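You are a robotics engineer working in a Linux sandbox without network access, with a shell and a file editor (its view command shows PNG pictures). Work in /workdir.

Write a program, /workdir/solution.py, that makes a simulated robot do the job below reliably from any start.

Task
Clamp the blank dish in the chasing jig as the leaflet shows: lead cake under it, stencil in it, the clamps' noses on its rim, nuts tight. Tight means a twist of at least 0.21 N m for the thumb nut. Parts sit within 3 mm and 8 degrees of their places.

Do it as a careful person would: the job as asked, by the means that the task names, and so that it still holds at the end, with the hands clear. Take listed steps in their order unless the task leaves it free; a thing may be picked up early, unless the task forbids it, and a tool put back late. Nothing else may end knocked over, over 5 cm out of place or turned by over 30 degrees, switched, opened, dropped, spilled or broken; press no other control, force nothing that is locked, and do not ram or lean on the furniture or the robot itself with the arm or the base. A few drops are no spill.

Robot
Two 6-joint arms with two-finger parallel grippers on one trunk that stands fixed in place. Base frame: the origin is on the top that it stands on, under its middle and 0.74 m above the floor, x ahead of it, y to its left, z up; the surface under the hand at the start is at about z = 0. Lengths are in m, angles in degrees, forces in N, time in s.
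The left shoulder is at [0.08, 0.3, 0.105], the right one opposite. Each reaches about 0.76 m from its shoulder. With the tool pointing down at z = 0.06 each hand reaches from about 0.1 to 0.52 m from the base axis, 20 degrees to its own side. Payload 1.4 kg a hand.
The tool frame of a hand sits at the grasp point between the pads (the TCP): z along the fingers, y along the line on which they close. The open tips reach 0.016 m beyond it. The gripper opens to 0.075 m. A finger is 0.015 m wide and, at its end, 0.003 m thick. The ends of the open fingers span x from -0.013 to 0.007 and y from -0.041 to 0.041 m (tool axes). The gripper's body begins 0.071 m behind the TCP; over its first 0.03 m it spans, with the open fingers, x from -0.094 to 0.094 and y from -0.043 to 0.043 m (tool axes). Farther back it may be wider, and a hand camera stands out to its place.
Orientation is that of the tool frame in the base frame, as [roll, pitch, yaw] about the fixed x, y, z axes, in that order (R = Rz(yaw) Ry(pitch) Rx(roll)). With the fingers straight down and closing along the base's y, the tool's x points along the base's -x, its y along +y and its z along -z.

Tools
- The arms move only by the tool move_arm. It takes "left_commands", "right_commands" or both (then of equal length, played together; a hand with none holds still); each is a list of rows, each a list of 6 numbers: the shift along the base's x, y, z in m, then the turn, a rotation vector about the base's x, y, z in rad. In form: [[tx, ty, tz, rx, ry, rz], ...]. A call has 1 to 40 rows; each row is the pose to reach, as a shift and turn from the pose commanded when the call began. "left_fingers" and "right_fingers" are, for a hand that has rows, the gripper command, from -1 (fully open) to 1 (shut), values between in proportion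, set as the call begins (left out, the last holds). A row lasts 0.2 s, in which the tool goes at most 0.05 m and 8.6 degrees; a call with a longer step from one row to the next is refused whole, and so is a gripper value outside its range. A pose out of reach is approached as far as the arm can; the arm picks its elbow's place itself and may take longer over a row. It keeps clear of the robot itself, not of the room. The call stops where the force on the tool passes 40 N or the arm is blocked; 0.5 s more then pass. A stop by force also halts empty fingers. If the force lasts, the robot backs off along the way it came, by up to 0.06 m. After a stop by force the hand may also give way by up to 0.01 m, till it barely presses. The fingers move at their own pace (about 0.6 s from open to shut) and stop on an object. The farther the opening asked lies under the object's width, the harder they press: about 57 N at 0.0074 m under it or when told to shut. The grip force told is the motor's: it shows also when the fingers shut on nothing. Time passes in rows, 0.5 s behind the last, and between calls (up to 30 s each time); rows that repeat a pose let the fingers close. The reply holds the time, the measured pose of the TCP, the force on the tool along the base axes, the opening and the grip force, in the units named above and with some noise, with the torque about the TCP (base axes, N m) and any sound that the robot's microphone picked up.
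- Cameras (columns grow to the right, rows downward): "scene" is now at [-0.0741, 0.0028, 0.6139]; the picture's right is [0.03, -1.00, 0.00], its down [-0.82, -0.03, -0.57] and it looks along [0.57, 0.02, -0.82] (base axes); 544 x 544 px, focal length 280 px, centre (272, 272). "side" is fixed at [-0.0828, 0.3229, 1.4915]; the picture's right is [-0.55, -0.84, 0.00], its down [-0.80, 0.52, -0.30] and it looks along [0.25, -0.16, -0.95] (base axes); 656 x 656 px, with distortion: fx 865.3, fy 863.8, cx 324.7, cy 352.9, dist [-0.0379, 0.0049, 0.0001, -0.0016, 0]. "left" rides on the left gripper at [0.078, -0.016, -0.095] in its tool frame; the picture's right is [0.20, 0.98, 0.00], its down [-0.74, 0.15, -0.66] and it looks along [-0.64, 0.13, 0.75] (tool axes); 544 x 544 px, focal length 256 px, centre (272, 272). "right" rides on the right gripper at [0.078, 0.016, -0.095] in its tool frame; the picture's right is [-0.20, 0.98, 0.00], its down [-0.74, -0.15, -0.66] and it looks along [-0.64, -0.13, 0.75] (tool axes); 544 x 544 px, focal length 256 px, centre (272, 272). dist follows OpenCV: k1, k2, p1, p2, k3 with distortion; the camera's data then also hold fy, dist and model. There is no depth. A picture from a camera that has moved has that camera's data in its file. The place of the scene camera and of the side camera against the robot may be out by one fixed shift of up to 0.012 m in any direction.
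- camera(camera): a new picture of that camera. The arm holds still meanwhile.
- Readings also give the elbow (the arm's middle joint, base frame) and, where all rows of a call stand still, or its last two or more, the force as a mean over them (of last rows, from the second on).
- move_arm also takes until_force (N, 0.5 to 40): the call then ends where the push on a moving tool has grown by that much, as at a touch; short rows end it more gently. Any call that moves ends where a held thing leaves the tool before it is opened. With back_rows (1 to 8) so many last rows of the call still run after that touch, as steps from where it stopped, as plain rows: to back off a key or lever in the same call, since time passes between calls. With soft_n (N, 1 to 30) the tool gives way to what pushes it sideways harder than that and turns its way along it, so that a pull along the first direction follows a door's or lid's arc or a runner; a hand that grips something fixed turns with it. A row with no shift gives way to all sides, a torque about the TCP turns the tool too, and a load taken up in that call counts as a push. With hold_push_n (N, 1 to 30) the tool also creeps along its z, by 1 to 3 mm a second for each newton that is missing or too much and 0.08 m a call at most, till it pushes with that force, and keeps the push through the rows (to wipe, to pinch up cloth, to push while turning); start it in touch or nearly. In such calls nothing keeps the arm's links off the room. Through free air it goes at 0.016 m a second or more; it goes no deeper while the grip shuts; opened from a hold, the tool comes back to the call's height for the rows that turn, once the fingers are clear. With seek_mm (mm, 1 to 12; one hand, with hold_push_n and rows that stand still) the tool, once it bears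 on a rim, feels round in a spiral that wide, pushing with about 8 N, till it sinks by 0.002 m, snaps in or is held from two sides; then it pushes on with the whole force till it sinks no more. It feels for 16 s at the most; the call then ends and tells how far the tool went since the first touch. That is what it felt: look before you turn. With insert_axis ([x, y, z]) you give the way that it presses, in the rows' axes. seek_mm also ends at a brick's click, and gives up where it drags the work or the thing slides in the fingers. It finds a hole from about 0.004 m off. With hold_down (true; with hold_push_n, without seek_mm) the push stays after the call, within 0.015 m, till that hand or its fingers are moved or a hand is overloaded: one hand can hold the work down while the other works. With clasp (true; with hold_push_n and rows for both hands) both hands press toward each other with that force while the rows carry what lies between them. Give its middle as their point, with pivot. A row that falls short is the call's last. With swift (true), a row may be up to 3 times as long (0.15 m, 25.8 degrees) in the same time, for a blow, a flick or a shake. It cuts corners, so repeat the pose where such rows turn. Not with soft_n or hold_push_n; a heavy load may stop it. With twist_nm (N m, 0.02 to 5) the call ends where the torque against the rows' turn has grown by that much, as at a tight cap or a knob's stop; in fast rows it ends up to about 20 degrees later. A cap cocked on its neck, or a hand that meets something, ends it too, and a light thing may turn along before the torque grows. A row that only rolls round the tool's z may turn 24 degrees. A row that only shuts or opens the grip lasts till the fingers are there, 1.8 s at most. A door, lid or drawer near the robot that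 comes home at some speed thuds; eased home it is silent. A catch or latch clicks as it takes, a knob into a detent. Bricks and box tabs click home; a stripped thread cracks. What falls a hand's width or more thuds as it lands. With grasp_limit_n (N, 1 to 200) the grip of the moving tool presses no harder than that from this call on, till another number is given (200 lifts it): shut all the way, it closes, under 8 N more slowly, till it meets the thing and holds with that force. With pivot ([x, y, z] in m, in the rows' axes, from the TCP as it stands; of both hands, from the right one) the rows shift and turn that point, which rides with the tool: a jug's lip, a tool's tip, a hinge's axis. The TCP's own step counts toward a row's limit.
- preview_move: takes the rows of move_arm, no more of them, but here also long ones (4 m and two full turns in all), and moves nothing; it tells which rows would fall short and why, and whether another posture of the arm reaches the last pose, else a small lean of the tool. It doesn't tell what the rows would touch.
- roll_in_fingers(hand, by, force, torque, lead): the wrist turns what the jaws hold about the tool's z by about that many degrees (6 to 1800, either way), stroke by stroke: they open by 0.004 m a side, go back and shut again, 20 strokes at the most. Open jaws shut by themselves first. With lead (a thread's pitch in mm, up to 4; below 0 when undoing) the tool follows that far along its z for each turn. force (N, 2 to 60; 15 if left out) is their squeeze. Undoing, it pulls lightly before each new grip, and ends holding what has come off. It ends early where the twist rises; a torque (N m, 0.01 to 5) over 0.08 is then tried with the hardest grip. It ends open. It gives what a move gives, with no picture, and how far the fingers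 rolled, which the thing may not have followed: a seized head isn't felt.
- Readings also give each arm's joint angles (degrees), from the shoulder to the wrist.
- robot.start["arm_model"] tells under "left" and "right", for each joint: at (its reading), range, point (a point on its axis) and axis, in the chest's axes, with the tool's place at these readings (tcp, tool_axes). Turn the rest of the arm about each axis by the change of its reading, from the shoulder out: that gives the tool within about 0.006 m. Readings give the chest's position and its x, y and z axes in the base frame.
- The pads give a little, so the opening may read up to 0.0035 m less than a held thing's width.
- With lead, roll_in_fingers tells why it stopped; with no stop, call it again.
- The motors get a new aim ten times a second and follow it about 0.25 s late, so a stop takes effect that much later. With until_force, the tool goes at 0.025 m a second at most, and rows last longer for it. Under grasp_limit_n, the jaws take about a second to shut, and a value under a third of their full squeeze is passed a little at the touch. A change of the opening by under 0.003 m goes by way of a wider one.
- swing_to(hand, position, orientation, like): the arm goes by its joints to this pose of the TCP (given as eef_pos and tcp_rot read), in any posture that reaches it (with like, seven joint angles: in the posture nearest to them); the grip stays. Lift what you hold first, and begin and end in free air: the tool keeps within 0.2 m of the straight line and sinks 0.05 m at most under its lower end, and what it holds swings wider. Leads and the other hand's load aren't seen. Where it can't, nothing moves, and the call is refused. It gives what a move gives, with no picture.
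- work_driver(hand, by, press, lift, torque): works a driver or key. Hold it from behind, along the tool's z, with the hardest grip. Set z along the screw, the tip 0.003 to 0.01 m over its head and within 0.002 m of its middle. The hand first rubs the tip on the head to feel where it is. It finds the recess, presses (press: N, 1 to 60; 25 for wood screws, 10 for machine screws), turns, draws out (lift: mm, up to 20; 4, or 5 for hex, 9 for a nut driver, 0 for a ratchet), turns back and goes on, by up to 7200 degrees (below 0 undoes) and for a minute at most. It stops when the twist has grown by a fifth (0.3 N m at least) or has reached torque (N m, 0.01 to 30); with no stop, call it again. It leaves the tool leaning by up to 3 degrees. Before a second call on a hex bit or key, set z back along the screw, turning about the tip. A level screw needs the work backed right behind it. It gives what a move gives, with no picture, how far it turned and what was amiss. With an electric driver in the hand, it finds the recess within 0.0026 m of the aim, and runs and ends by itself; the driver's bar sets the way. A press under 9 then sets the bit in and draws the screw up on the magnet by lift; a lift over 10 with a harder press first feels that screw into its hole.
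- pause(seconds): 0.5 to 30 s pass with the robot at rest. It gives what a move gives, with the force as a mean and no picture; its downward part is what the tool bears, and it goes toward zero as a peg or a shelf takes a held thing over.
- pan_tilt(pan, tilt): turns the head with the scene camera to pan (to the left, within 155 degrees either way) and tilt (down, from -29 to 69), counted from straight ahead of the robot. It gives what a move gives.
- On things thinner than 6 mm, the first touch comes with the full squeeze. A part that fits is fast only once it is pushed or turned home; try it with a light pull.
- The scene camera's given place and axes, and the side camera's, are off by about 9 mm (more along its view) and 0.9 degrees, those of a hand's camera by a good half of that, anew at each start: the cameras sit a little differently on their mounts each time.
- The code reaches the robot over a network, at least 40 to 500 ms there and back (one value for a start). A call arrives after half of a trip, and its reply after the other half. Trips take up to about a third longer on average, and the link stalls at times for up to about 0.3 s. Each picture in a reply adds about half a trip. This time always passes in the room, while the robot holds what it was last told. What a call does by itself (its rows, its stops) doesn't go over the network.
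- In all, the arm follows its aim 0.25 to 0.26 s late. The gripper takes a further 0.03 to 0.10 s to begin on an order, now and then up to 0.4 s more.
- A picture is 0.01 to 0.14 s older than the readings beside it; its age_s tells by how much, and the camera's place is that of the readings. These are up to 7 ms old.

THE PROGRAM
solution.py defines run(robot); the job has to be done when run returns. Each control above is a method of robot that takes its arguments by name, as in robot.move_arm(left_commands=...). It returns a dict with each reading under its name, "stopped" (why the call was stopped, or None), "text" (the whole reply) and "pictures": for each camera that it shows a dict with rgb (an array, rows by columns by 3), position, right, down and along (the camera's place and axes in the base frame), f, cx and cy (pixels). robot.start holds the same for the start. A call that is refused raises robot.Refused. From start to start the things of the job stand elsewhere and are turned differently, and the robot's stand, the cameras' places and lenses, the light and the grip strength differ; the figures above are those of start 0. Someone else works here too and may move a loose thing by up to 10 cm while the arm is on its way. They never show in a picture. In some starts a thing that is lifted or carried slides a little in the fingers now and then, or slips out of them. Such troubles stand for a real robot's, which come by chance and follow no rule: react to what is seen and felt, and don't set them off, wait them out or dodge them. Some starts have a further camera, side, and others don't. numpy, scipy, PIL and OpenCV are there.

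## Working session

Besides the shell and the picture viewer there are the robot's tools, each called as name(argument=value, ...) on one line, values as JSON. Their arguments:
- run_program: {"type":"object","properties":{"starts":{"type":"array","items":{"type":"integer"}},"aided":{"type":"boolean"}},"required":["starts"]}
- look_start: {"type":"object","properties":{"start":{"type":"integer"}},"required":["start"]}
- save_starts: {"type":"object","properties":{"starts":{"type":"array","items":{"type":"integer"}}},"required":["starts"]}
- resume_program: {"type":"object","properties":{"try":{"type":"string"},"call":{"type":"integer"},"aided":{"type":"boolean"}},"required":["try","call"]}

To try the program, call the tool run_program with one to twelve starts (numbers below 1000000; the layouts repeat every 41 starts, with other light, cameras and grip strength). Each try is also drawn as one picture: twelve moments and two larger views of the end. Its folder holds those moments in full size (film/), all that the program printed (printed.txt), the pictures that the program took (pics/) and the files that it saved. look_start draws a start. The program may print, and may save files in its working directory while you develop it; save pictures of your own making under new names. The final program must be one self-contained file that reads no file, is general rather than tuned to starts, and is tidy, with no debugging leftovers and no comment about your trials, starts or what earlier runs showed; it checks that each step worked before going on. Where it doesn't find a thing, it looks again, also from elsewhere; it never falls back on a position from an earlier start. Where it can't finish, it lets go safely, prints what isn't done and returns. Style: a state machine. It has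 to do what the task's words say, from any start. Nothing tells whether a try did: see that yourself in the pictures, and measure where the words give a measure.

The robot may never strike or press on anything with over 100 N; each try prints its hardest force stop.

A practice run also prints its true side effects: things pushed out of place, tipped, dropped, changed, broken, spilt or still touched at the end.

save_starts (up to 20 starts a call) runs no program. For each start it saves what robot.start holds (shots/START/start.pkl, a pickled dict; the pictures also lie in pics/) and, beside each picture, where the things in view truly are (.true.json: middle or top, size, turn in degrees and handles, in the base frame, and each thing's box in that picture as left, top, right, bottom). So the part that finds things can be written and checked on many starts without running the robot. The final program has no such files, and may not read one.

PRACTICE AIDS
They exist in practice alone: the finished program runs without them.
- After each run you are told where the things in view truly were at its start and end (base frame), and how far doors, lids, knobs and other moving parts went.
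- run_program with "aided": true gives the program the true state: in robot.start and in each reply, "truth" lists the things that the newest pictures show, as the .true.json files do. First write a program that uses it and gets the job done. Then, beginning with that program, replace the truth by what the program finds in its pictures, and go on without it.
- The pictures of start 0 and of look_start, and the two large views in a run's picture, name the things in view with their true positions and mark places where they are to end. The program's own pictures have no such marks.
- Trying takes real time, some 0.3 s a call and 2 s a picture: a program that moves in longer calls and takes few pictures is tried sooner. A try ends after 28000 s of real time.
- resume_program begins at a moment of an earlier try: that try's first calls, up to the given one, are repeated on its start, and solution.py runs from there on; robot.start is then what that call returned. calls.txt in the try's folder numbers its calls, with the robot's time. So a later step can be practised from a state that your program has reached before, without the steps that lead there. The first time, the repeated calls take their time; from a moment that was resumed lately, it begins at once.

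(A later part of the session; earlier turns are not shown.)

run_program(starts=[0], aided=true)

```text
start 0: the program ran to its end; ended at 2450 s after 822 calls; force stops 0; side effects: none; picture: runs/018_start0/film.png
truly, at the start (base frame, m): lead cake middle [0.123, 0.148, 0.007], turned -20.0 degrees; blank dish middle [0.301, 0.239, 0.016], turned -6.0 degrees; scale stencil middle [0.441, 0.428, 0.018], turned 103.0 degrees; strap clamp middle [0.436, -0.465, 0.006], turned 40.0 degrees; strap clamp middle [0.478, -0.076, 0.006], turned -109.0 degrees; strap clamp middle [0.383, -0.237, 0.006], turned 84.0 degrees; thumb nut middle [0.226, -0.182, 0.008], turned -37.0 degrees; thumb nut middle [0.153, -0.165, 0.008], turned -178.0 degrees; thumb nut middle [0.367, -0.3, 0.008], turned 92.0 degrees; jig leaflet middle [0.642, -0.009, 0.133], turned -89.0 degrees
truly, at the end (base frame, m): lead cake middle [0.335, 0.03, 0.023], turned -20.0 degrees; blank dish middle [0.334, 0.029, 0.04], turned -7.0 degrees; scale stencil middle [0.336, 0.029, 0.052], turned 58.0 degrees; strap clamp middle [0.291, 0.107, 0.062], turned 119.0 degrees; strap clamp middle [0.291, -0.046, 0.062], turned -118.0 degrees; strap clamp middle [0.424, 0.03, 0.062], turned -1.0 degrees; thumb nut middle [0.291, -0.046, 0.076], turned -23.0 degrees; thumb nut middle [0.423, 0.03, 0.076], turned -87.0 degrees; thumb nut middle [0.291, 0.106, 0.076], turned 125.0 degrees
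The dish is clamped in the jig.
```

```bash
cd /workdir && cut -c1-220 runs/018_start0/notes.txt | head -170
```

```text
0 t0 find_fixtures
2 t2 fixtures [318.   37.2   1.4] [-0.2  0.1  0.2] 0.7324326634407043 [630.   -0.2  -0.2] [-0.1  0.   1.3] 1.0 583 120
2 t2 calibrate
6 t23 view 6 [-45.  -5. 116.  41.   3. -10.] [327.4   3.6  18.7] [-6.6 -0.8 -0.5] 0.66 573
8 t30 view 8 [-21.  18.  90.  79.  39. 112.] [333.8  19.9  -2.8] [-4.3 -1.   1.8] 0.6 579
10 t39 view 10 [-92. -33. 130.  68. -42. -76.] [335.1  22.7   0.5] [ 0.4 -0.1 -1.6] 0.7 587
12 t43 view 12 [-67.  15.  91.  70. -41. -90.] [334.3  31.1  -0.3] [ 0.5  0.7 -1.4] 0.6 500
12 t43 left [-0.97 -0.07 -1.86  6.89 -3.48  1.69] [ 18.12  -4.86 -14.4 ] [-3.4  3.  -9.1] [0.  0.1 0.1] 0.9872351288795471
16 t63 view 16 [ 53.   5. 104.  44.   3.  -1.] [338.2  16.8  -6.7] [-1.8  2.1  0. ] 0.7 494
18 t68 view 18 [  12.   17.   88.   71.  -45. -103.] [329.4  34.1   5.9] [ 0.   3.4 -0.6] 0.73 582
20 t75 view 20 [ 31.  34.  68.  78. -29.  66.] [339.2  30.   -0.4] [0.4 0.1 0.2] 0.78 461
23 t83 view 23 [ 73.  37.  63.  79.  31. -67.] [341.5  30.4   1.8] [-0.1  1.1  0.3] 0.72 525
23 t83 right [-1.07  0.38 -0.16 -3.14 -0.27 -0.81] [-13.79   2.35   0.79] [ 0.3 -2.2 -4.8] [ 0.2 -0.  -0. ] 0.9512439370155334
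23 t83 jig [340.1  30.1   0. ] [ 0.  0. -0.] ['[ 0.3 -1.1  0.2] [-0.4 -0.  -0.2]', '[-3.9  0.6 -0.3] [-0.7  0.3  0.1]', '[ 0.6 -2.6  0. ] [-0.2  0.  -0.2]', '[ 0.6  3.4 -0. ] [0.2 0.5 0.1]', '[1.9 0.3 0.1] [ 0.4  0.3 -0.
23 t83 survey
37 t124 ca(133,138 q1.00) cl(539,-640 q0.64) cl(491,-90 q0.94) cl(395,-225 q0.94) cl(445,-452 q0.94) di(309,228 q0.92) nu(241,-171 q1.00) nu(168,-154 q1.00) nu(380,-289 q0.96) st(447,416 q1.00)
37 t124 choose
37 t124 approach
37 t124 plan cake left [131.6 139.   20.1] [180.   0. 135.] 3.1 0.055 False
39 t134 locate 39 [125.6 143.4  -0.4] [ 0.  0. -0.] off [ 2.6 -4.6 -0.4] yaw -0 tilt 0
39 t134 grasp
41 t138 locate [125.9 142.6  -1.2] [0. 0. 0.] off [ 2.9 -5.4 -1.2] yaw -0 tilt 0
43 t143 shut [ 0.9  0.2  0.7 -0.   0.  -0.1] 0.0538
45 t146 hold 45 [-1.2  0.3  0.8] [ 0.2 -0.1 -0. ] 0.98 61 off [ 3.  -3.3 -0.8] yaw 0 tilt 0
45 t146 carry
46 t150 insert
47 t150 hold 47 [ 0.6 -0.2 -1.1] [ 0.2  0.2 -0. ] 0.64 60 off [4.6 5.2 0.2] yaw 0 tilt 1
47 t150 jig 47 [-0.9  4.1 -0.4] [-0.4  0.5 -0.1] 0.73 338
47 t150 miss [  0.4   2.5 -49.8]
57 t168 hold 57 [0.3 0.  0.8] [-0.2 -2.4 -0. ] 0.85 60 off [5.5 2.4 0.8] yaw 0 tilt 1
57 t168 jig 57 [0.2 2.2 1.2] [-0.6  0.5  0.1] 0.7 284
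57 t168 miss [ 1.4 -1.3  6.1]
62 t176 hold 62 [-0.3  0.  -0.6] [ 0.   2.2 -0. ] 0.85 60 off [3.8 2.3 0.3] yaw 0 tilt 1
62 t176 jig 62 [-1.1  2.3  0.4] [-0.4  0.5 -0.2] 0.7 294
62 t176 miss [-0.8 -0.6 -1.2]
76 t199 hold 76 [-0.2  0.   0. ] [ 0.1  1.3 -0. ] 0.97 60 off [5.3 1.8 0.1] yaw 0 tilt 1
76 t199 jig 76 [0.2 1.8 0.4] [-0.5  0.3 -0.1] 0.69 294
76 t199 miss [ 1.9 -0.4  2. ]
77 t202 dipped [-1.7 -1.   1.8] [-0.3  1.6 -0.1]
77 t202 home [-1.7 -1.   1.8] [-0.3  1.6 -0.1]
81 t211 inspect
82 t211 jig 82 [-0.8  2.4 -0.5] [-0.5  0.4 -0.1] 0.73 345
82 t211 seated [-0.2  0.3 -0.3] [  1.2  -3.  -45. ] 0.75 78 true [-5.1 -0.1 23. ] tilt 0
82 t211 choose
82 t211 approach
82 t211 plan dish left [324.2 294.1  27.6] [-171.    0.  165.] 0.8 0.0045000000000000005 False
84 t215 locate 84 [301.1 242.   -1.2] [0. 0. 0.] off [ 0.1  3.  -1.7] yaw -0 tilt 0
84 t215 plan dish left [316.7 307.9  26.4] [-171.    0.  165.] 0.4 0.0045000000000000005 False
86 t220 locate 86 [300.4 243.8  -1.7] [ 0.  0. -0.] off [-0.6  4.8 -2.2] yaw -0 tilt 0
86 t220 grasp
88 t226 locate [300.7 243.8  -2.3] [ 0.  0. -0.] off [-0.3  4.8 -2.8] yaw -0 tilt 0
91 t234 shut [-0.5  0.8 -1.2 -0.1 -0.2 -0.2] 0.0046
93 t237 hold 93 [-0.1  0.8  1.7] [ 1.   0.1 -2.7] 0.71 96 off [-1.9  3.4 -0.8] yaw 0 tilt 0
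93 t237 carry
94 t243 insert
95 t243 hold 95 [ 0.6  0.1 -0.7] [-0.5  0.  -0.4] 0.75 96 off [ 1.2  3.1 -0.3] yaw 0 tilt 1
95 t243 jig 95 [-4.   1.1 -0.7] [-0.7  0.3 -0.2] 0.75 169
95 t243 miss [ -0.2   2.  -47.4]
99 t250 hold 99 [-0.3  0.  -0. ] [-0.1  0.1  0.3] 0.79 96 off [ 4.8  3.5 -0. ] yaw 0 tilt 0
99 t250 jig 99 [-0.8  1.5  0.2] [-0.9  0.3  0. ] 0.64 173
99 t250 miss [4.4 1.4 2.2]
102 t254 hold 102 [-0.3  0.  -0.2] [-0.1 -0.   0.3] 0.8 96 off [ 4.2  4.  -0.2] yaw 0 tilt 1
102 t254 jig 102 [-1.1  2.1  0.6] [-0.8  0.3  0.1] 0.63 163
102 t254 miss [0.5 0.5 0.8]
103 t258 dipped [-1.1 -1.1 -1.8] [ 0.3  0.7 -0.3]
103 t258 home [-1.1 -1.1 -1.8] [ 0.3  0.7 -0.3]
107 t266 inspect
108 t266 jig 108 [-2.6  1.9 -0.2] [-0.7  0.3 -0.1] 0.75 365
108 t266 seated [-1.5  0.   0.4] [  0.  -0. -15.] 0.82 107 true [-6.1 -1.1 41. ] tilt 0
108 t266 choose
108 t266 approach
108 t266 plan stencil left [437.8 430.   33.7] [-180.    0. -150.] 0.9 0.0205 False
110 t271 locate 110 [435.  433.1  -1. ] [0. 0. 0.] off [-6.   5.1 -1. ] yaw 0 tilt 0
110 t271 grasp
112 t275 locate [437.9 433.2   0.6] [0. 0. 0.] off [-3.1  5.2  0.6] yaw 0 tilt 0
115 t283 shut [ 0.8 -0.3 -1.  -0.   0.3  0. ] 0.0206
117 t286 hold 117 [-0.4  0.1  2.3] [-0.2 -0.2  0. ] 0.97 99 off [-5.2  4.4 -1. ] yaw 0 tilt 0
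117 t286 carry
118 t294 insert
119 t294 hold 119 [ 0.   0.  -0.9] [ 0.2  0.7 -0. ] 0.85 99 off [3.1 3.5 1.3] yaw 0 tilt 1
119 t294 jig 119 [-1.9  1.8 -1.5] [-0.6  0.2 -0.4] 0.79 358
119 t294 miss [ -0.9   1.3 -48. ]
127 t310 hold 127 [-0.6  0.1 -0.7] [ 0.1  0.6 -0. ] 0.82 98 off [4.8 1.8 2.7] yaw 0 tilt 1
127 t310 jig 127 [-0.5  1.3 -0.1] [-0.6  0.2 -0.2] 0.76 350
127 t310 miss [ 1.5 -1.2 -1.1]
142 t333 hold 142 [ 0.  0. -0.] [ 0.   0.1 -0. ] 0.83 98 off [4.2 1.4 2.3] yaw 0 tilt 2
142 t333 jig 142 [-0.4  1.  -0.4] [-0.6  0.1 -0.3] 0.76 349
142 t333 miss [ 1.  -1.1 -2. ]
145 t337 hold 145 [ 0. -0.  0.] [-0.  0. -0.] 0.83 98 off [3.7 2.  2.5] yaw 0 tilt 2
145 t337 jig 145 [-1.5  1.2 -0.1] [-0.6  0.3 -0.3] 0.75 345
145 t337 miss [-0.6  0.5 -1.9]
146 t341 dipped [ 1.  -0.8  2.1] [ 0.  -0.2 -0.2]
146 t341 home [ 1.  -0.8  2.1] [ 0.  -0.2 -0.2]
150 t348 inspect
151 t348 jig 151 [-2.8  2.1 -1.5] [-0.6  0.4 -0.2] 0.82 427
151 t348 seated [-0.6 -0.7  3.2] [  0.1  -0.6 -15. ] 0.83 33 true [-4.1 -1.1 52. ] tilt 0
151 t348 choose
151 t348 approach
151 t348 plan clamp right [490.  -94.8  18.6] [ 180.    20.  -107.7] 12.9 0.0195 [200.  -89.8   0. ] [ 0.  0. 75.]
155 t368 not located 155
155 t368 choose
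155 t368 approach
155 t368 plan clamp right [ 394.6 -230.1   18.6] [-180.    28.   -96.8] 6.4 0.0195 False
157 t373 locate 157 [ 385.5 -241.8   -1. ] [  0.   0. -96.] off [ 2.6 -4.3 -1. ] yaw 0 tilt 0
157 t373 plan clamp right [ 384.9 -247.3   17.5] [-180.   28.  -96.] 6.1 0.0195 False
159 t379 locate 159 [ 384.6 -242.3   -0.7] [  0.    0.  -96.5] off [ 1.7 -4.9 -0.7] yaw -0 tilt 0
159 t379 grasp
161 t384 locate [ 384.1 -241.3   -1.3] [  0.    0.  -95.4] off [ 1.2 -3.8 -1.3] yaw 1 tilt 0
168 t398 shut [-0.4 -1.1 -0.7  0.1 -0.2 -0. ] 0.0192
170 t401 hold 170 [-0.3  0.2  1. ] [-0.2 -0.4 -0.1] 0.82 81 off [ 1.7 -4.3 -2.1] yaw -0 tilt 0
170 t401 carry
171 t407 insert
172 t407 hold 172 [ 0.5  0.2 -0.6] [-0.1  0.8  0.1] 0.93 81 off [ 5.  -3.9  0.1] yaw 0 tilt 1
172 t407 jig 172 [ 1.3 -4.1 -0.2] [-0.1  0.2 -0. ] 0.85 146
172 t407 miss [  3.5  -8.9 -23.5]
176 t413 hold 176 [ 0.4  0.  -0.4] [-0.1 -0.   0.1] 0.89 82 off [ 4.6 -4.4  1.1] yaw -0 tilt 1
176 t413 jig 176 [ 1.9 -4.7  0.6] [ 0.2  0.3 -0.1] 0.86 122
176 t413 miss [ 1.4 -0.5  1.2]
182 t423 hold 182 [ 0.1  0.  -0.2] [-0.1 -0.   0. ] 0.86 81 off [ 4.9 -4.3  0.5] yaw -0 tilt 1
182 t423 jig 182 [ 2.4 -5.1  0.3] [ 0.1  0.3 -0.1] 0.83 125
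182 t423 miss [0.6 0.1 0.5]
183 t427 dipped [ 0.2 -0.8 29.2] [ 0.2  0.3 -0.1]
184 t430 lower [ 1.  -0.7 28.7] [-1.1  1.2  0.4]
184 t430 MISSED 0
185 t432 insert
186 t432 hold 186 [ 0.1  0.  -0.2] [-0.   0.1  0. ] 0.86 81 off [ 4.5 -4.4  0.6] yaw -0 tilt 2
186 t432 jig 186 [ 2.  -4.8 -0.1] [-0.1  0.4 -0.2] 0.81 137
186 t432 miss [-1.  -0.4 -6.1]
195 t446 hold 195 [-0.1 -0.   0.1] [-0.1 -0.2  0. ] 0.84 81 off [ 4.2 -4.9  0.2] yaw -0 tilt 1
195 t446 jig 195 [ 1.9 -4.6 -0.4] [-0.3  0.4 -0.5] 0.87 117
195 t446 miss [ 0.3  0.1 -2.2]
196 t450 dipped [ 2.6 -0.5 27.7] [-0.5 -0.4  0.4]
197 t454 lower [ 3.7 -1.7 15.5] [-0.7 -0.4 -0. ]
198 t456 down [ 2.1 -0.7  2.1] [-0.7 -0.1 -0.1]
200 t465 home [ 2.2 -1.3  1.9] [-0.4  0.   0.1]
204 t474 inspect
205 t474 jig 205 [ 0.7 -5.1 -0.2] [-0.1  0.1 -0. ] 0.8 113
205 t474 seated [ 1.8 -0.8  2.4] [ 1.4 -0.8 -0.7] 0.85 117 true [83.9  1.  62. ] tilt 0
205 t474 choose
205 t474 approach
205 t474 plan clamp right [ 444.  -452.7   18.6] [180.  -20.   40.8] 6.9 0.0195 False
207 t480 locate 207 [ 431.5 -469.8   -0.7] [   0.     0.  -139.7] off [-4.2 -4.5 -0.7] yaw 0 tilt 0
207 t480 plan clamp right [ 430.9 -470.3   17.9] [180.  -20.   40.3] 6.2 0.0195 False
209 t484 locate 209 [ 430.3 -470.5   -0.8] [   0.     0.  -140.2] off [-5.4 -5.2 -0.8] yaw -0 tilt 0
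209 t484 grasp
211 t489 locate [ 431.4 -471.1   -0.8] [   0.     0.  -140.2] off [-4.3 -5.8 -0.8] yaw -0 tilt 0
218 t502 shut [-1.4 -1.3  1.   0.3 -0.1  0.1] 0.0192
220 t506 hold 220 [-0.3  0.2  1.3] [0.2 2.2 0.3] 0.9 71 off [-4.1 -4.4 -1.4] yaw -0 tilt 0
220 t506 carry
221 t514 insert
222 t514 hold 222 [-0.3 -0.6  1.5] [ 0.  -1.2 -0.2] 0.67 71 off [ 5.9 -0.5  0.1] yaw -0 tilt 4
222 t514 jig 222 [ 0.4  0.7 -0.1] [0.6 0.5 0. ] 0.77 226
222 t514 miss [  3.8  -0.2 -17.1]
225 t519 hold 225 [-2.1 -0.6  3.7] [ 0.2 -5.8 -0.7] 0.64 72 off [ 7.5 -3.  -3.3] yaw -0 tilt 2
225 t519 jig 225 [ 1.7 -0.3  0.5] [ 1.   0.5 -0.2] 0.8 201
225 t519 miss [1.7 0.3 4.4]
234 t532 hold 234 [ 0.8 -0.3 -0.3] [ 0.2 -2.7 -0.2] 0.74 71 off [ 7.  -2.4 -2.7] yaw 0 tilt 4
234 t532 jig 234 [ 1.9 -0.3  0.3] [ 0.8  0.3 -0.2] 0.82 176
234 t532 miss [ 0.4  0.7 -1.8]
235 t536 dipped [ 0.4 -1.  22.9] [-1.1 -3.   0.6]
236 t539 lower [ 0.6 -1.4 12.3] [-0.4 -0.2 -0. ]
237 t543 down [ 0.2 -1.4 -3.1] [-0.5 -0.3  0. ]
237 t543 home [ 0.2 -1.4 -3.1] [-0.5 -0.3  0. ]
241 t551 inspect
242 t551 jig 242 [ 2.  -0.5  1.1] [ 0.8  0.4 -0.1] 0.87 128
242 t551 seated [-2.1 -0.5  2.7] [-3.2  0.8 -0.3] 0.77 103 true [-49.2  76.9  62. ] tilt 0
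242 t551 choose
242 t551 approach
242 t551 plan clamp right [513.9 -10.   18.1] [-180.    28.  -106.1] 6.7 0.0195 False
244 t558 locate 244 [517.4  -0.8  -0.2] [ 0.   0.  74.6] off [ 7.3 -2.3 -0.2] yaw 1 tilt 0
```

View /workdir/runs/018_start0/film.png

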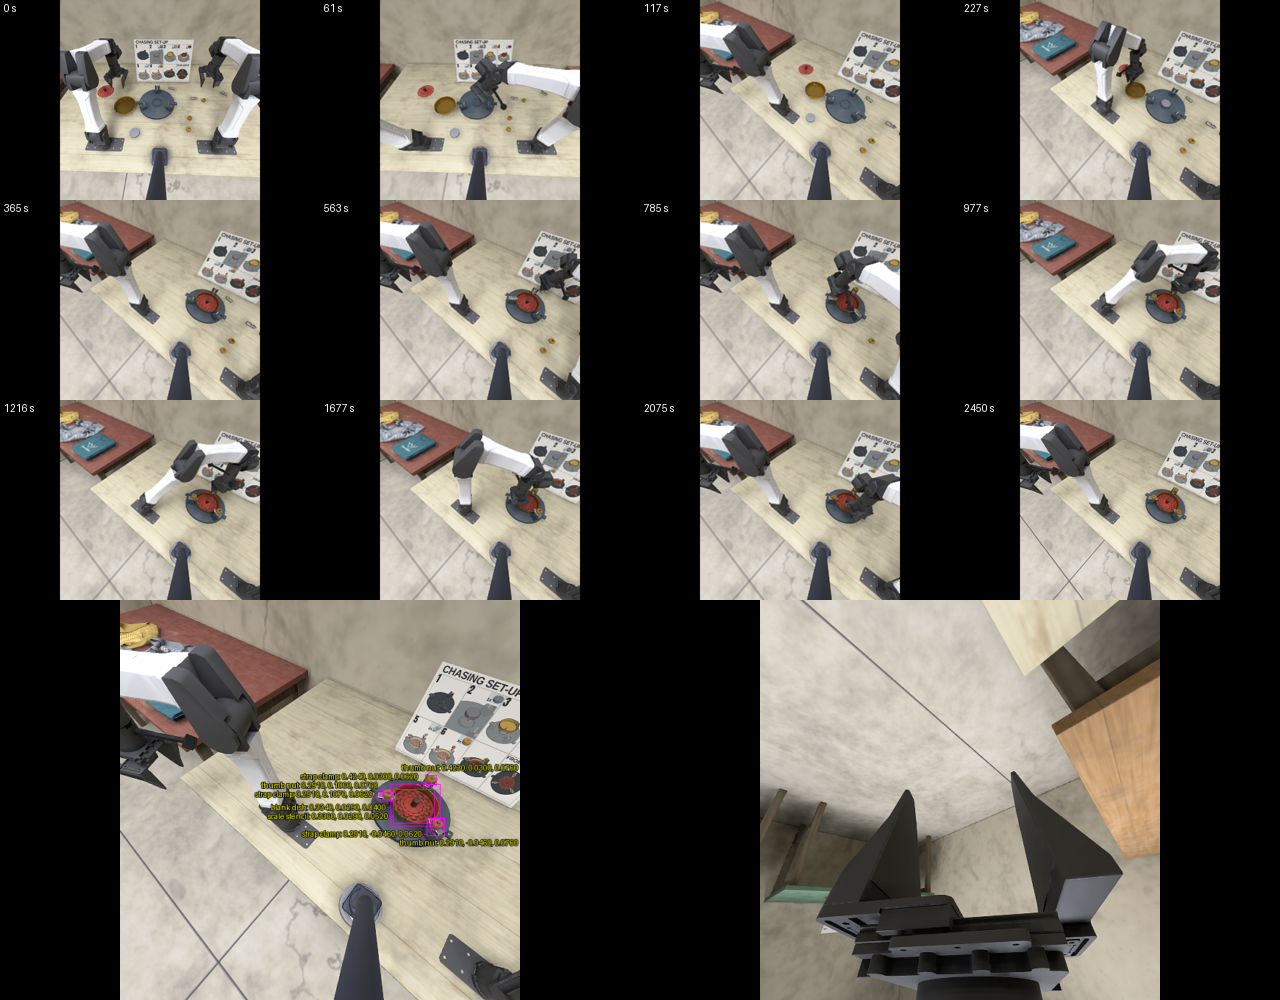

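```bash
cd /workdir && cut -c1-260 runs/018_start0/notes.txt | tail -n +171 | grep -v "hold \| jig [0-9]" | head -170
```

```text
244 t558 grasp
246 t563 locate [515.6  -2.6  -0.8] [ 0.   0.  74.1] off [ 5.5 -4.  -0.8] yaw 0 tilt 0
249 t572 shut [-0.3  1.   1.2  0.2  0.2  0.2] 0.0193
251 t576 carry
252 t581 insert
253 t581 miss [  3.5  -0.8 -25.7]
256 t586 miss [ 1.  -0.9 -2.1]
263 t596 miss [ 1.  -0.4 -1.3]
269 t605 miss [-0.3  1.  -1.5]
270 t608 dipped [-0.7 -0.1 28.3] [-0.4  1.  -0.4]
271 t612 lower [-0.7 -0.4 28.1] [-0.3 -1.2  0.1]
271 t612 MISSED 0
272 t614 insert
273 t614 miss [-0.8 -0.8 -2.9]
276 t618 miss [ 0.2 -1.6  0.5]
280 t623 miss [ 0.8 -0.5  1. ]
286 t632 miss [-0.2  0.3  0.4]
287 t636 dipped [-2.4  0.7 19.6] [ 0.3  1.8 -0. ]
288 t638 lower [-3.2  0.3 13.8] [ 0.3  0.2 -0.2]
289 t641 down [-1.5  0.7  0.3] [ 0.1  0.4 -0.1]
289 t641 home [-1.5  0.7  0.3] [ 0.1  0.4 -0.1]
293 t649 inspect
294 t649 seated [-1.5 -0.4  1.6] [-2.   0.8  0. ] 0.85 103 true [-49.1 -76.1  62. ] tilt 0
294 t649 choose
294 t649 approach
294 t649 plan nut left [ 167.5 -149.8   19. ] [180.  20.  90.] 3.6 0.0263 False
299 t671 locate 299 [ 161.2 -172.6    0.2] [0. 0. 0.] off [ 8.2 -7.6 -0.3] yaw -0 tilt 0
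299 t671 plan nut left [ 164.5 -169.3   19.2] [180.  20.  45.] 3.3 0.0263 False
301 t676 locate 301 [ 160.  -170.8    0.6] [ 0.  0. -0.] off [ 7.  -5.8  0.1] yaw -0 tilt 0
301 t676 grasp
303 t681 locate [ 159.5 -173.8    1.3] [ 0.  0. -0.] off [ 6.5 -8.8  0.8] yaw -0 tilt 0
309 t693 shut [ 1.4 -0.3  0.8  0.2  0.  -0.2] 0.027
311 t697 carry
312 t703 insert
313 t703 miss [ -3.7   5.7 -37.3]
316 t708 miss [ 2.3 -0.5 -1.5]
324 t720 miss [-0.5  0.1 -1.8]
325 t724 dipped [ 0.5 -0.4  4.2] [0.5 0.1 0. ]
326 t727 lower [ 2.2  0.2 -0.2] [-0.1 -0.7  0. ]
326 t727 home [ 2.2  0.2 -0.2] [-0.1 -0.7  0. ]
330 t735 inspect
331 t735 seated [-1.1 -0.1 -1.9] [ -0.3   1.5 165. ] 0.93 76 true [82.9 -0.  83. ] tilt 0
331 t735 choose
331 t735 approach
331 t735 plan nut right [ 364.6 -303.7   17. ] [180.  20. 180.] 3.4 0.0263 False
334 t751 locate 334 [ 367.3 -304.3   -2.2] [ 0.  0. -0.] off [ 0.3 -4.3 -2.7] yaw 0 tilt 0
334 t751 grasp
336 t756 locate [ 366.9 -304.8   -2.5] [ 0.  0. -0.] off [-0.1 -4.8 -3. ] yaw 0 tilt 0
341 t768 shut [ 0.2  0.3 -1.  -0.1  0.1 -0. ] 0.0269
343 t771 carry
344 t778 insert
345 t778 miss [  8.   -0.8 -42.5]
351 t788 miss [ 0.3 -1.5  3. ]
355 t794 miss [-1.1  0.  -0.2]
359 t800 miss [ 0.3  0.3 -0. ]
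360 t804 dipped [ 0.5 -0.2  5.4] [-0.4  0.3 -0.1]
361 t806 lower [ 0.7 -0.2 -1.1] [-0.1 -0.2 -0.2]
361 t806 home [ 0.7 -0.2 -1.1] [-0.1 -0.2 -0.2]
365 t815 inspect
366 t815 seated [-0.   0.8 -1.5] [ -0.4   0.3 120. ] 0.88 76 true [-49.2  75.9  83. ] tilt 0
366 t815 choose
366 t815 approach
366 t815 plan nut right [ 232.1 -190.2   19.1] [ 180.   10. -165.] 1.5 0.0263 False
368 t820 locate 368 [ 228.7 -183.2   -1.3] [0. 0. 0.] off [ 2.7 -1.2 -1.8] yaw -0 tilt 0
368 t820 grasp
370 t825 locate [ 228.2 -181.7   -1.5] [0. 0. 0.] off [ 2.2  0.3 -2. ] yaw -0 tilt 0
378 t841 shut [ 0.5 -0.4 -1.5  0.1  0.2 -0.3] 0.027
380 t844 carry
381 t848 insert
382 t848 miss [  1.    0.4 -41.8]
386 t855 miss [ 2.3 -2.4  2.3]
389 t859 miss [ 0.4 -0.7  2.5]
393 t864 miss [ 0.3 -0.4  2.3]
394 t867 dipped [-0.   1.2  4.5] [0.7 0.9 0. ]
395 t870 lower [-0.4  0.2 -0.6] [ 0.1  0.1 -0. ]
395 t870 home [-0.4  0.2 -0.6] [ 0.1  0.1 -0. ]
399 t878 inspect
400 t878 seated [ 0.2 -0.1 -1.1] [-0.3 -0.4  0. ] 0.92 76 true [-49.1 -76.1  83. ] tilt 0
400 t878 choose
400 t878 tighten
400 t878 left 36 [-3.4  0.  15.2] [180.  10. 180.]
417 t935 stroke (175, 0.06, 25.5)
425 t974 stroke (350, 0.1, 25.4)
433 t1014 stroke (525, 0.1, 25.5)
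442 t1055 stroke (700, 0.09, 25.2)
450 t1094 stroke (875, 0.1, 25.3)
458 t1134 stroke (1050, 0.05, 25.3)
466 t1173 stroke (1225, 0.06, 25.2)
474 t1212 stroke (1400, 0.1, 25.2)
483 t1254 stroke (1575, 0.05, 25.2)
497 t1302 stroke (1600, 0.1, 26.1) (1625, 0.1, 26.1) (1650, 0.09, 25.9) (1675, 0.09, 25.9) (1700, 0.09, 25.8) (1725, 0.13, 25.2) (1750, 0.04, 25.2)
510 t1349 stroke (1775, 0.12, 25.8) (1800, 0.14, 25.8) (1825, 0.1, 25.6) (1850, 0.1, 25.6) (1875, 0.11, 25.2) (1900, 0.09, 25.2) (1925, 0.13, 25.2)
524 t1397 stroke (1950, 0.13, 25.6) (1975, 0.15, 25.6) (2000, 0.08, 25.6) (2025, 0.09, 25.6) (2050, 0.09, 25.1) (2075, 0.08, 25.1) (2100, 0.17, 25.1)
532 t1425 stroke (2125, 0.47, 25.9) (2130, 0.55, 25.9)
537 t1432 seated [-0.8 -0.3 -1.3] [ 2.2 -0.4 -0. ] 0.85 58 true [82.9 -0.  76. ] tilt 0
537 t1432 choose
537 t1432 tighten
537 t1432 left 42 [-2.   0.  14.3] [180.   0. 180.]
548 t1469 stroke (205, 0.09, 27.2)
557 t1511 stroke (410, 0.06, 25.0)
566 t1553 stroke (615, 0.06, 26.8)
575 t1595 stroke (820, 0.06, 25.1)
583 t1636 stroke (1025, 0.06, 26.9)
591 t1677 stroke (1230, 0.07, 24.9)
599 t1718 stroke (1435, 0.09, 26.9)
607 t1758 stroke (1640, 0.06, 25.1)
622 t1809 stroke (1665, 0.06, 27.0) (1690, 0.1, 27.0) (1715, 0.06, 27.0) (1740, 0.09, 27.0) (1765, 0.1, 27.0) (1790, 0.09, 27.0) (1815, 0.1, 27.0) (1840, 0.1, 27.0) (1845, 0.1, 27.0)
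637 t1859 stroke (1870, 0.1, 25.1) (1895, 0.11, 25.1) (1920, 0.07, 25.1) (1945, 0.13, 25.1) (1970, 0.09, 25.1) (1995, 0.07, 25.1) (2020, 0.09, 25.1) (2045, 0.12, 25.1) (2050, 0.07, 25.1)
650 t1902 stroke (2075, 0.12, 26.8) (2100, 0.12, 26.8) (2125, 0.08, 26.8) (2150, 0.12, 26.8) (2175, 0.11, 26.8) (2200, 0.43, 26.8) (2205, 0.51, 26.8)
655 t1910 seated [-0.6  0.4 -0.3] [0.6 0.7 0. ] 0.86 64 true [-49.2  75.9  76. ] tilt 0
655 t1910 choose
655 t1910 tighten
655 t1910 right 42 [-2.   0.  14.3] [180.   0. 180.]
666 t1951 stroke (205, 0.14, 26.5)
676 t1988 stroke (410, 0.12, 25.2)
685 t2023 stroke (615, 0.12, 26.7)
694 t2059 stroke (820, 0.11, 25.3)
702 t2092 stroke (1025, 0.09, 26.8)
710 t2126 stroke (1230, 0.14, 24.9)
717 t2158 stroke (1435, 0.12, 26.8)
724 t2190 stroke (1640, 0.11, 25.2)
738 t2234 stroke (1665, 0.12, 26.9) (1690, 0.09, 26.9) (1715, 0.11, 27.2) (1740, 0.09, 27.2) (1765, 0.1, 27.2) (1790, 0.06, 26.6) (1815, 0.1, 26.6) (1840, 0.08, 26.6) (1845, 0.11, 26.6)
752 t2278 stroke (1870, 0.1, 25.2) (1895, 0.06, 25.2) (1920, 0.12, 25.2) (1945, 0.07, 25.2) (1970, 0.08, 25.2) (1995, 0.07, 25.2) (2020, 0.07, 25.1) (2045, 0.11, 25.1) (2050, 0.1, 25.1)
768 t2323 stroke (2075, 0.07, 27.0) (2100, 0.1, 27.0) (2125, 0.09, 27.0) (2150, 0.1, 27.0) (2175, 0.09, 27.0) (2200, 0.23, 27.0) (2210, 0.44, 27.0) (2215, 0.57, 27.0) (2220, 0.52, 27.0) (2225, 0.72, 27.0)
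773 t2331 seated [ 0.  -0.8 -1.5] [ 1.3 -0.  -0. ] 0.89 63 true [-49.1 -76.1  76. ] tilt 0
773 t2331 choose
773 t2331 tighten
773 t2331 left 36 [-3.4  0.  15.2] [180.  10. 180.]
787 t2372 stroke (2140, 0.65, 26.7)
792 t2379 seated [-1.9 -1.4 -3.1] [ 2.  -0.9 -0. ] 0.9 55 true [82.9 -0.  76. ] tilt 0
792 t2379 choose
792 t2379 tighten
792 t2379 left 42 [-2.   0.  14.3] [180.   0. 180.]
799 t2394 stroke (2215, 0.66, 25.4)
804 t2401 seated [ 0.3  0.2 -0.6] [-1.2 -0.9  0. ] 0.89 67 true [-49.2  75.9  76. ] tilt 0
804 t2401 choose
804 t2401 tighten
804 t2401 right 42 [-2.   0.  14.3] [180.   0. 180.]
815 t2433 stroke (2235, 0.24, 25.5) (2245, 0.66, 24.9)
820 t2440 seated [ 0.1  0.2 -1.2] [-0.3  0.7 -0. ] 0.84 68 true [-49.1 -76.1  76. ] tilt 0
820 t2440 choose
820 t2440 finish
>> The dish is clamped in the jig.
```

```bash
cd /workdir && ls -la --time-style=full-iso runs/018_start0 runs/018_start0/pics | head -24; ls -la --time-style=full-iso solution.py; ls runs/018_start0/pics | wc -l; df -h . | tail -1; du -sh runs
```

```text
runs/018_start0:
total 8536
drwxr-xr-x  4 agent agent    4096 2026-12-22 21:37:50.190712450 +0000 .
drwxr-xr-x 38 agent agent    4096 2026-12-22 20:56:02.135028100 +0000 ..
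-rw-r--r--  1 agent agent   17308 1970-01-01 00:00:00.000000000 +0000 calls.txt
drwxr-xr-x  2 agent agent    4096 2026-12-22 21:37:50.110712454 +0000 film
-rw-r--r--  1 agent agent 1218732 1970-01-01 00:00:00.000000000 +0000 film.png
-rw-r--r--  1 agent agent 7351706 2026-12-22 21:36:49.490715176 +0000 log.pkl
-rw-r--r--  1 agent agent   21412 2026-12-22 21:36:49.431091300 +0000 notes.txt
drwxr-xr-x  2 agent agent   12288 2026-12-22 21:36:41.156511065 +0000 pics
-rw-r--r--  1 agent agent      32 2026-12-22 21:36:49.426715179 +0000 printed.txt
-rw-r--r--  1 agent agent   93683 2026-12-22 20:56:02.143656237 +0000 solution.py

runs/018_start0/pics:
total 39696
drwxr-xr-x 2 agent agent  12288 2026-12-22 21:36:41.156511065 +0000 .
drwxr-xr-x 4 agent agent   4096 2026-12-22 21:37:50.190712450 +0000 ..
-rw-r--r-- 1 agent agent    195 1970-01-01 00:00:00.000000000 +0000 000_left.json
-rw-r--r-- 1 agent agent 349749 1970-01-01 00:00:00.000000000 +0000 000_left.png
-rw-r--r-- 1 agent agent    199 1970-01-01 00:00:00.000000000 +0000 000_right.json
-rw-r--r-- 1 agent agent 360775 1970-01-01 00:00:00.000000000 +0000 000_right.png
-rw-r--r-- 1 agent agent    197 1970-01-01 00:00:00.000000000 +0000 000_scene.json
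-rw-r--r-- 1 agent agent 378945 1970-01-01 00:00:00.000000000 +0000 000_scene.png
-rw-r--r-- 1 agent agent    276 1970-01-01 00:00:00.000000000 +0000 000_side.json
-rw-r--r-- 1 agent agent 93683 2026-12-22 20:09:13.171154248 +0000 solution.py
216
/dev/vda        252G  2.3G   79G   3% /
654M	runs
```

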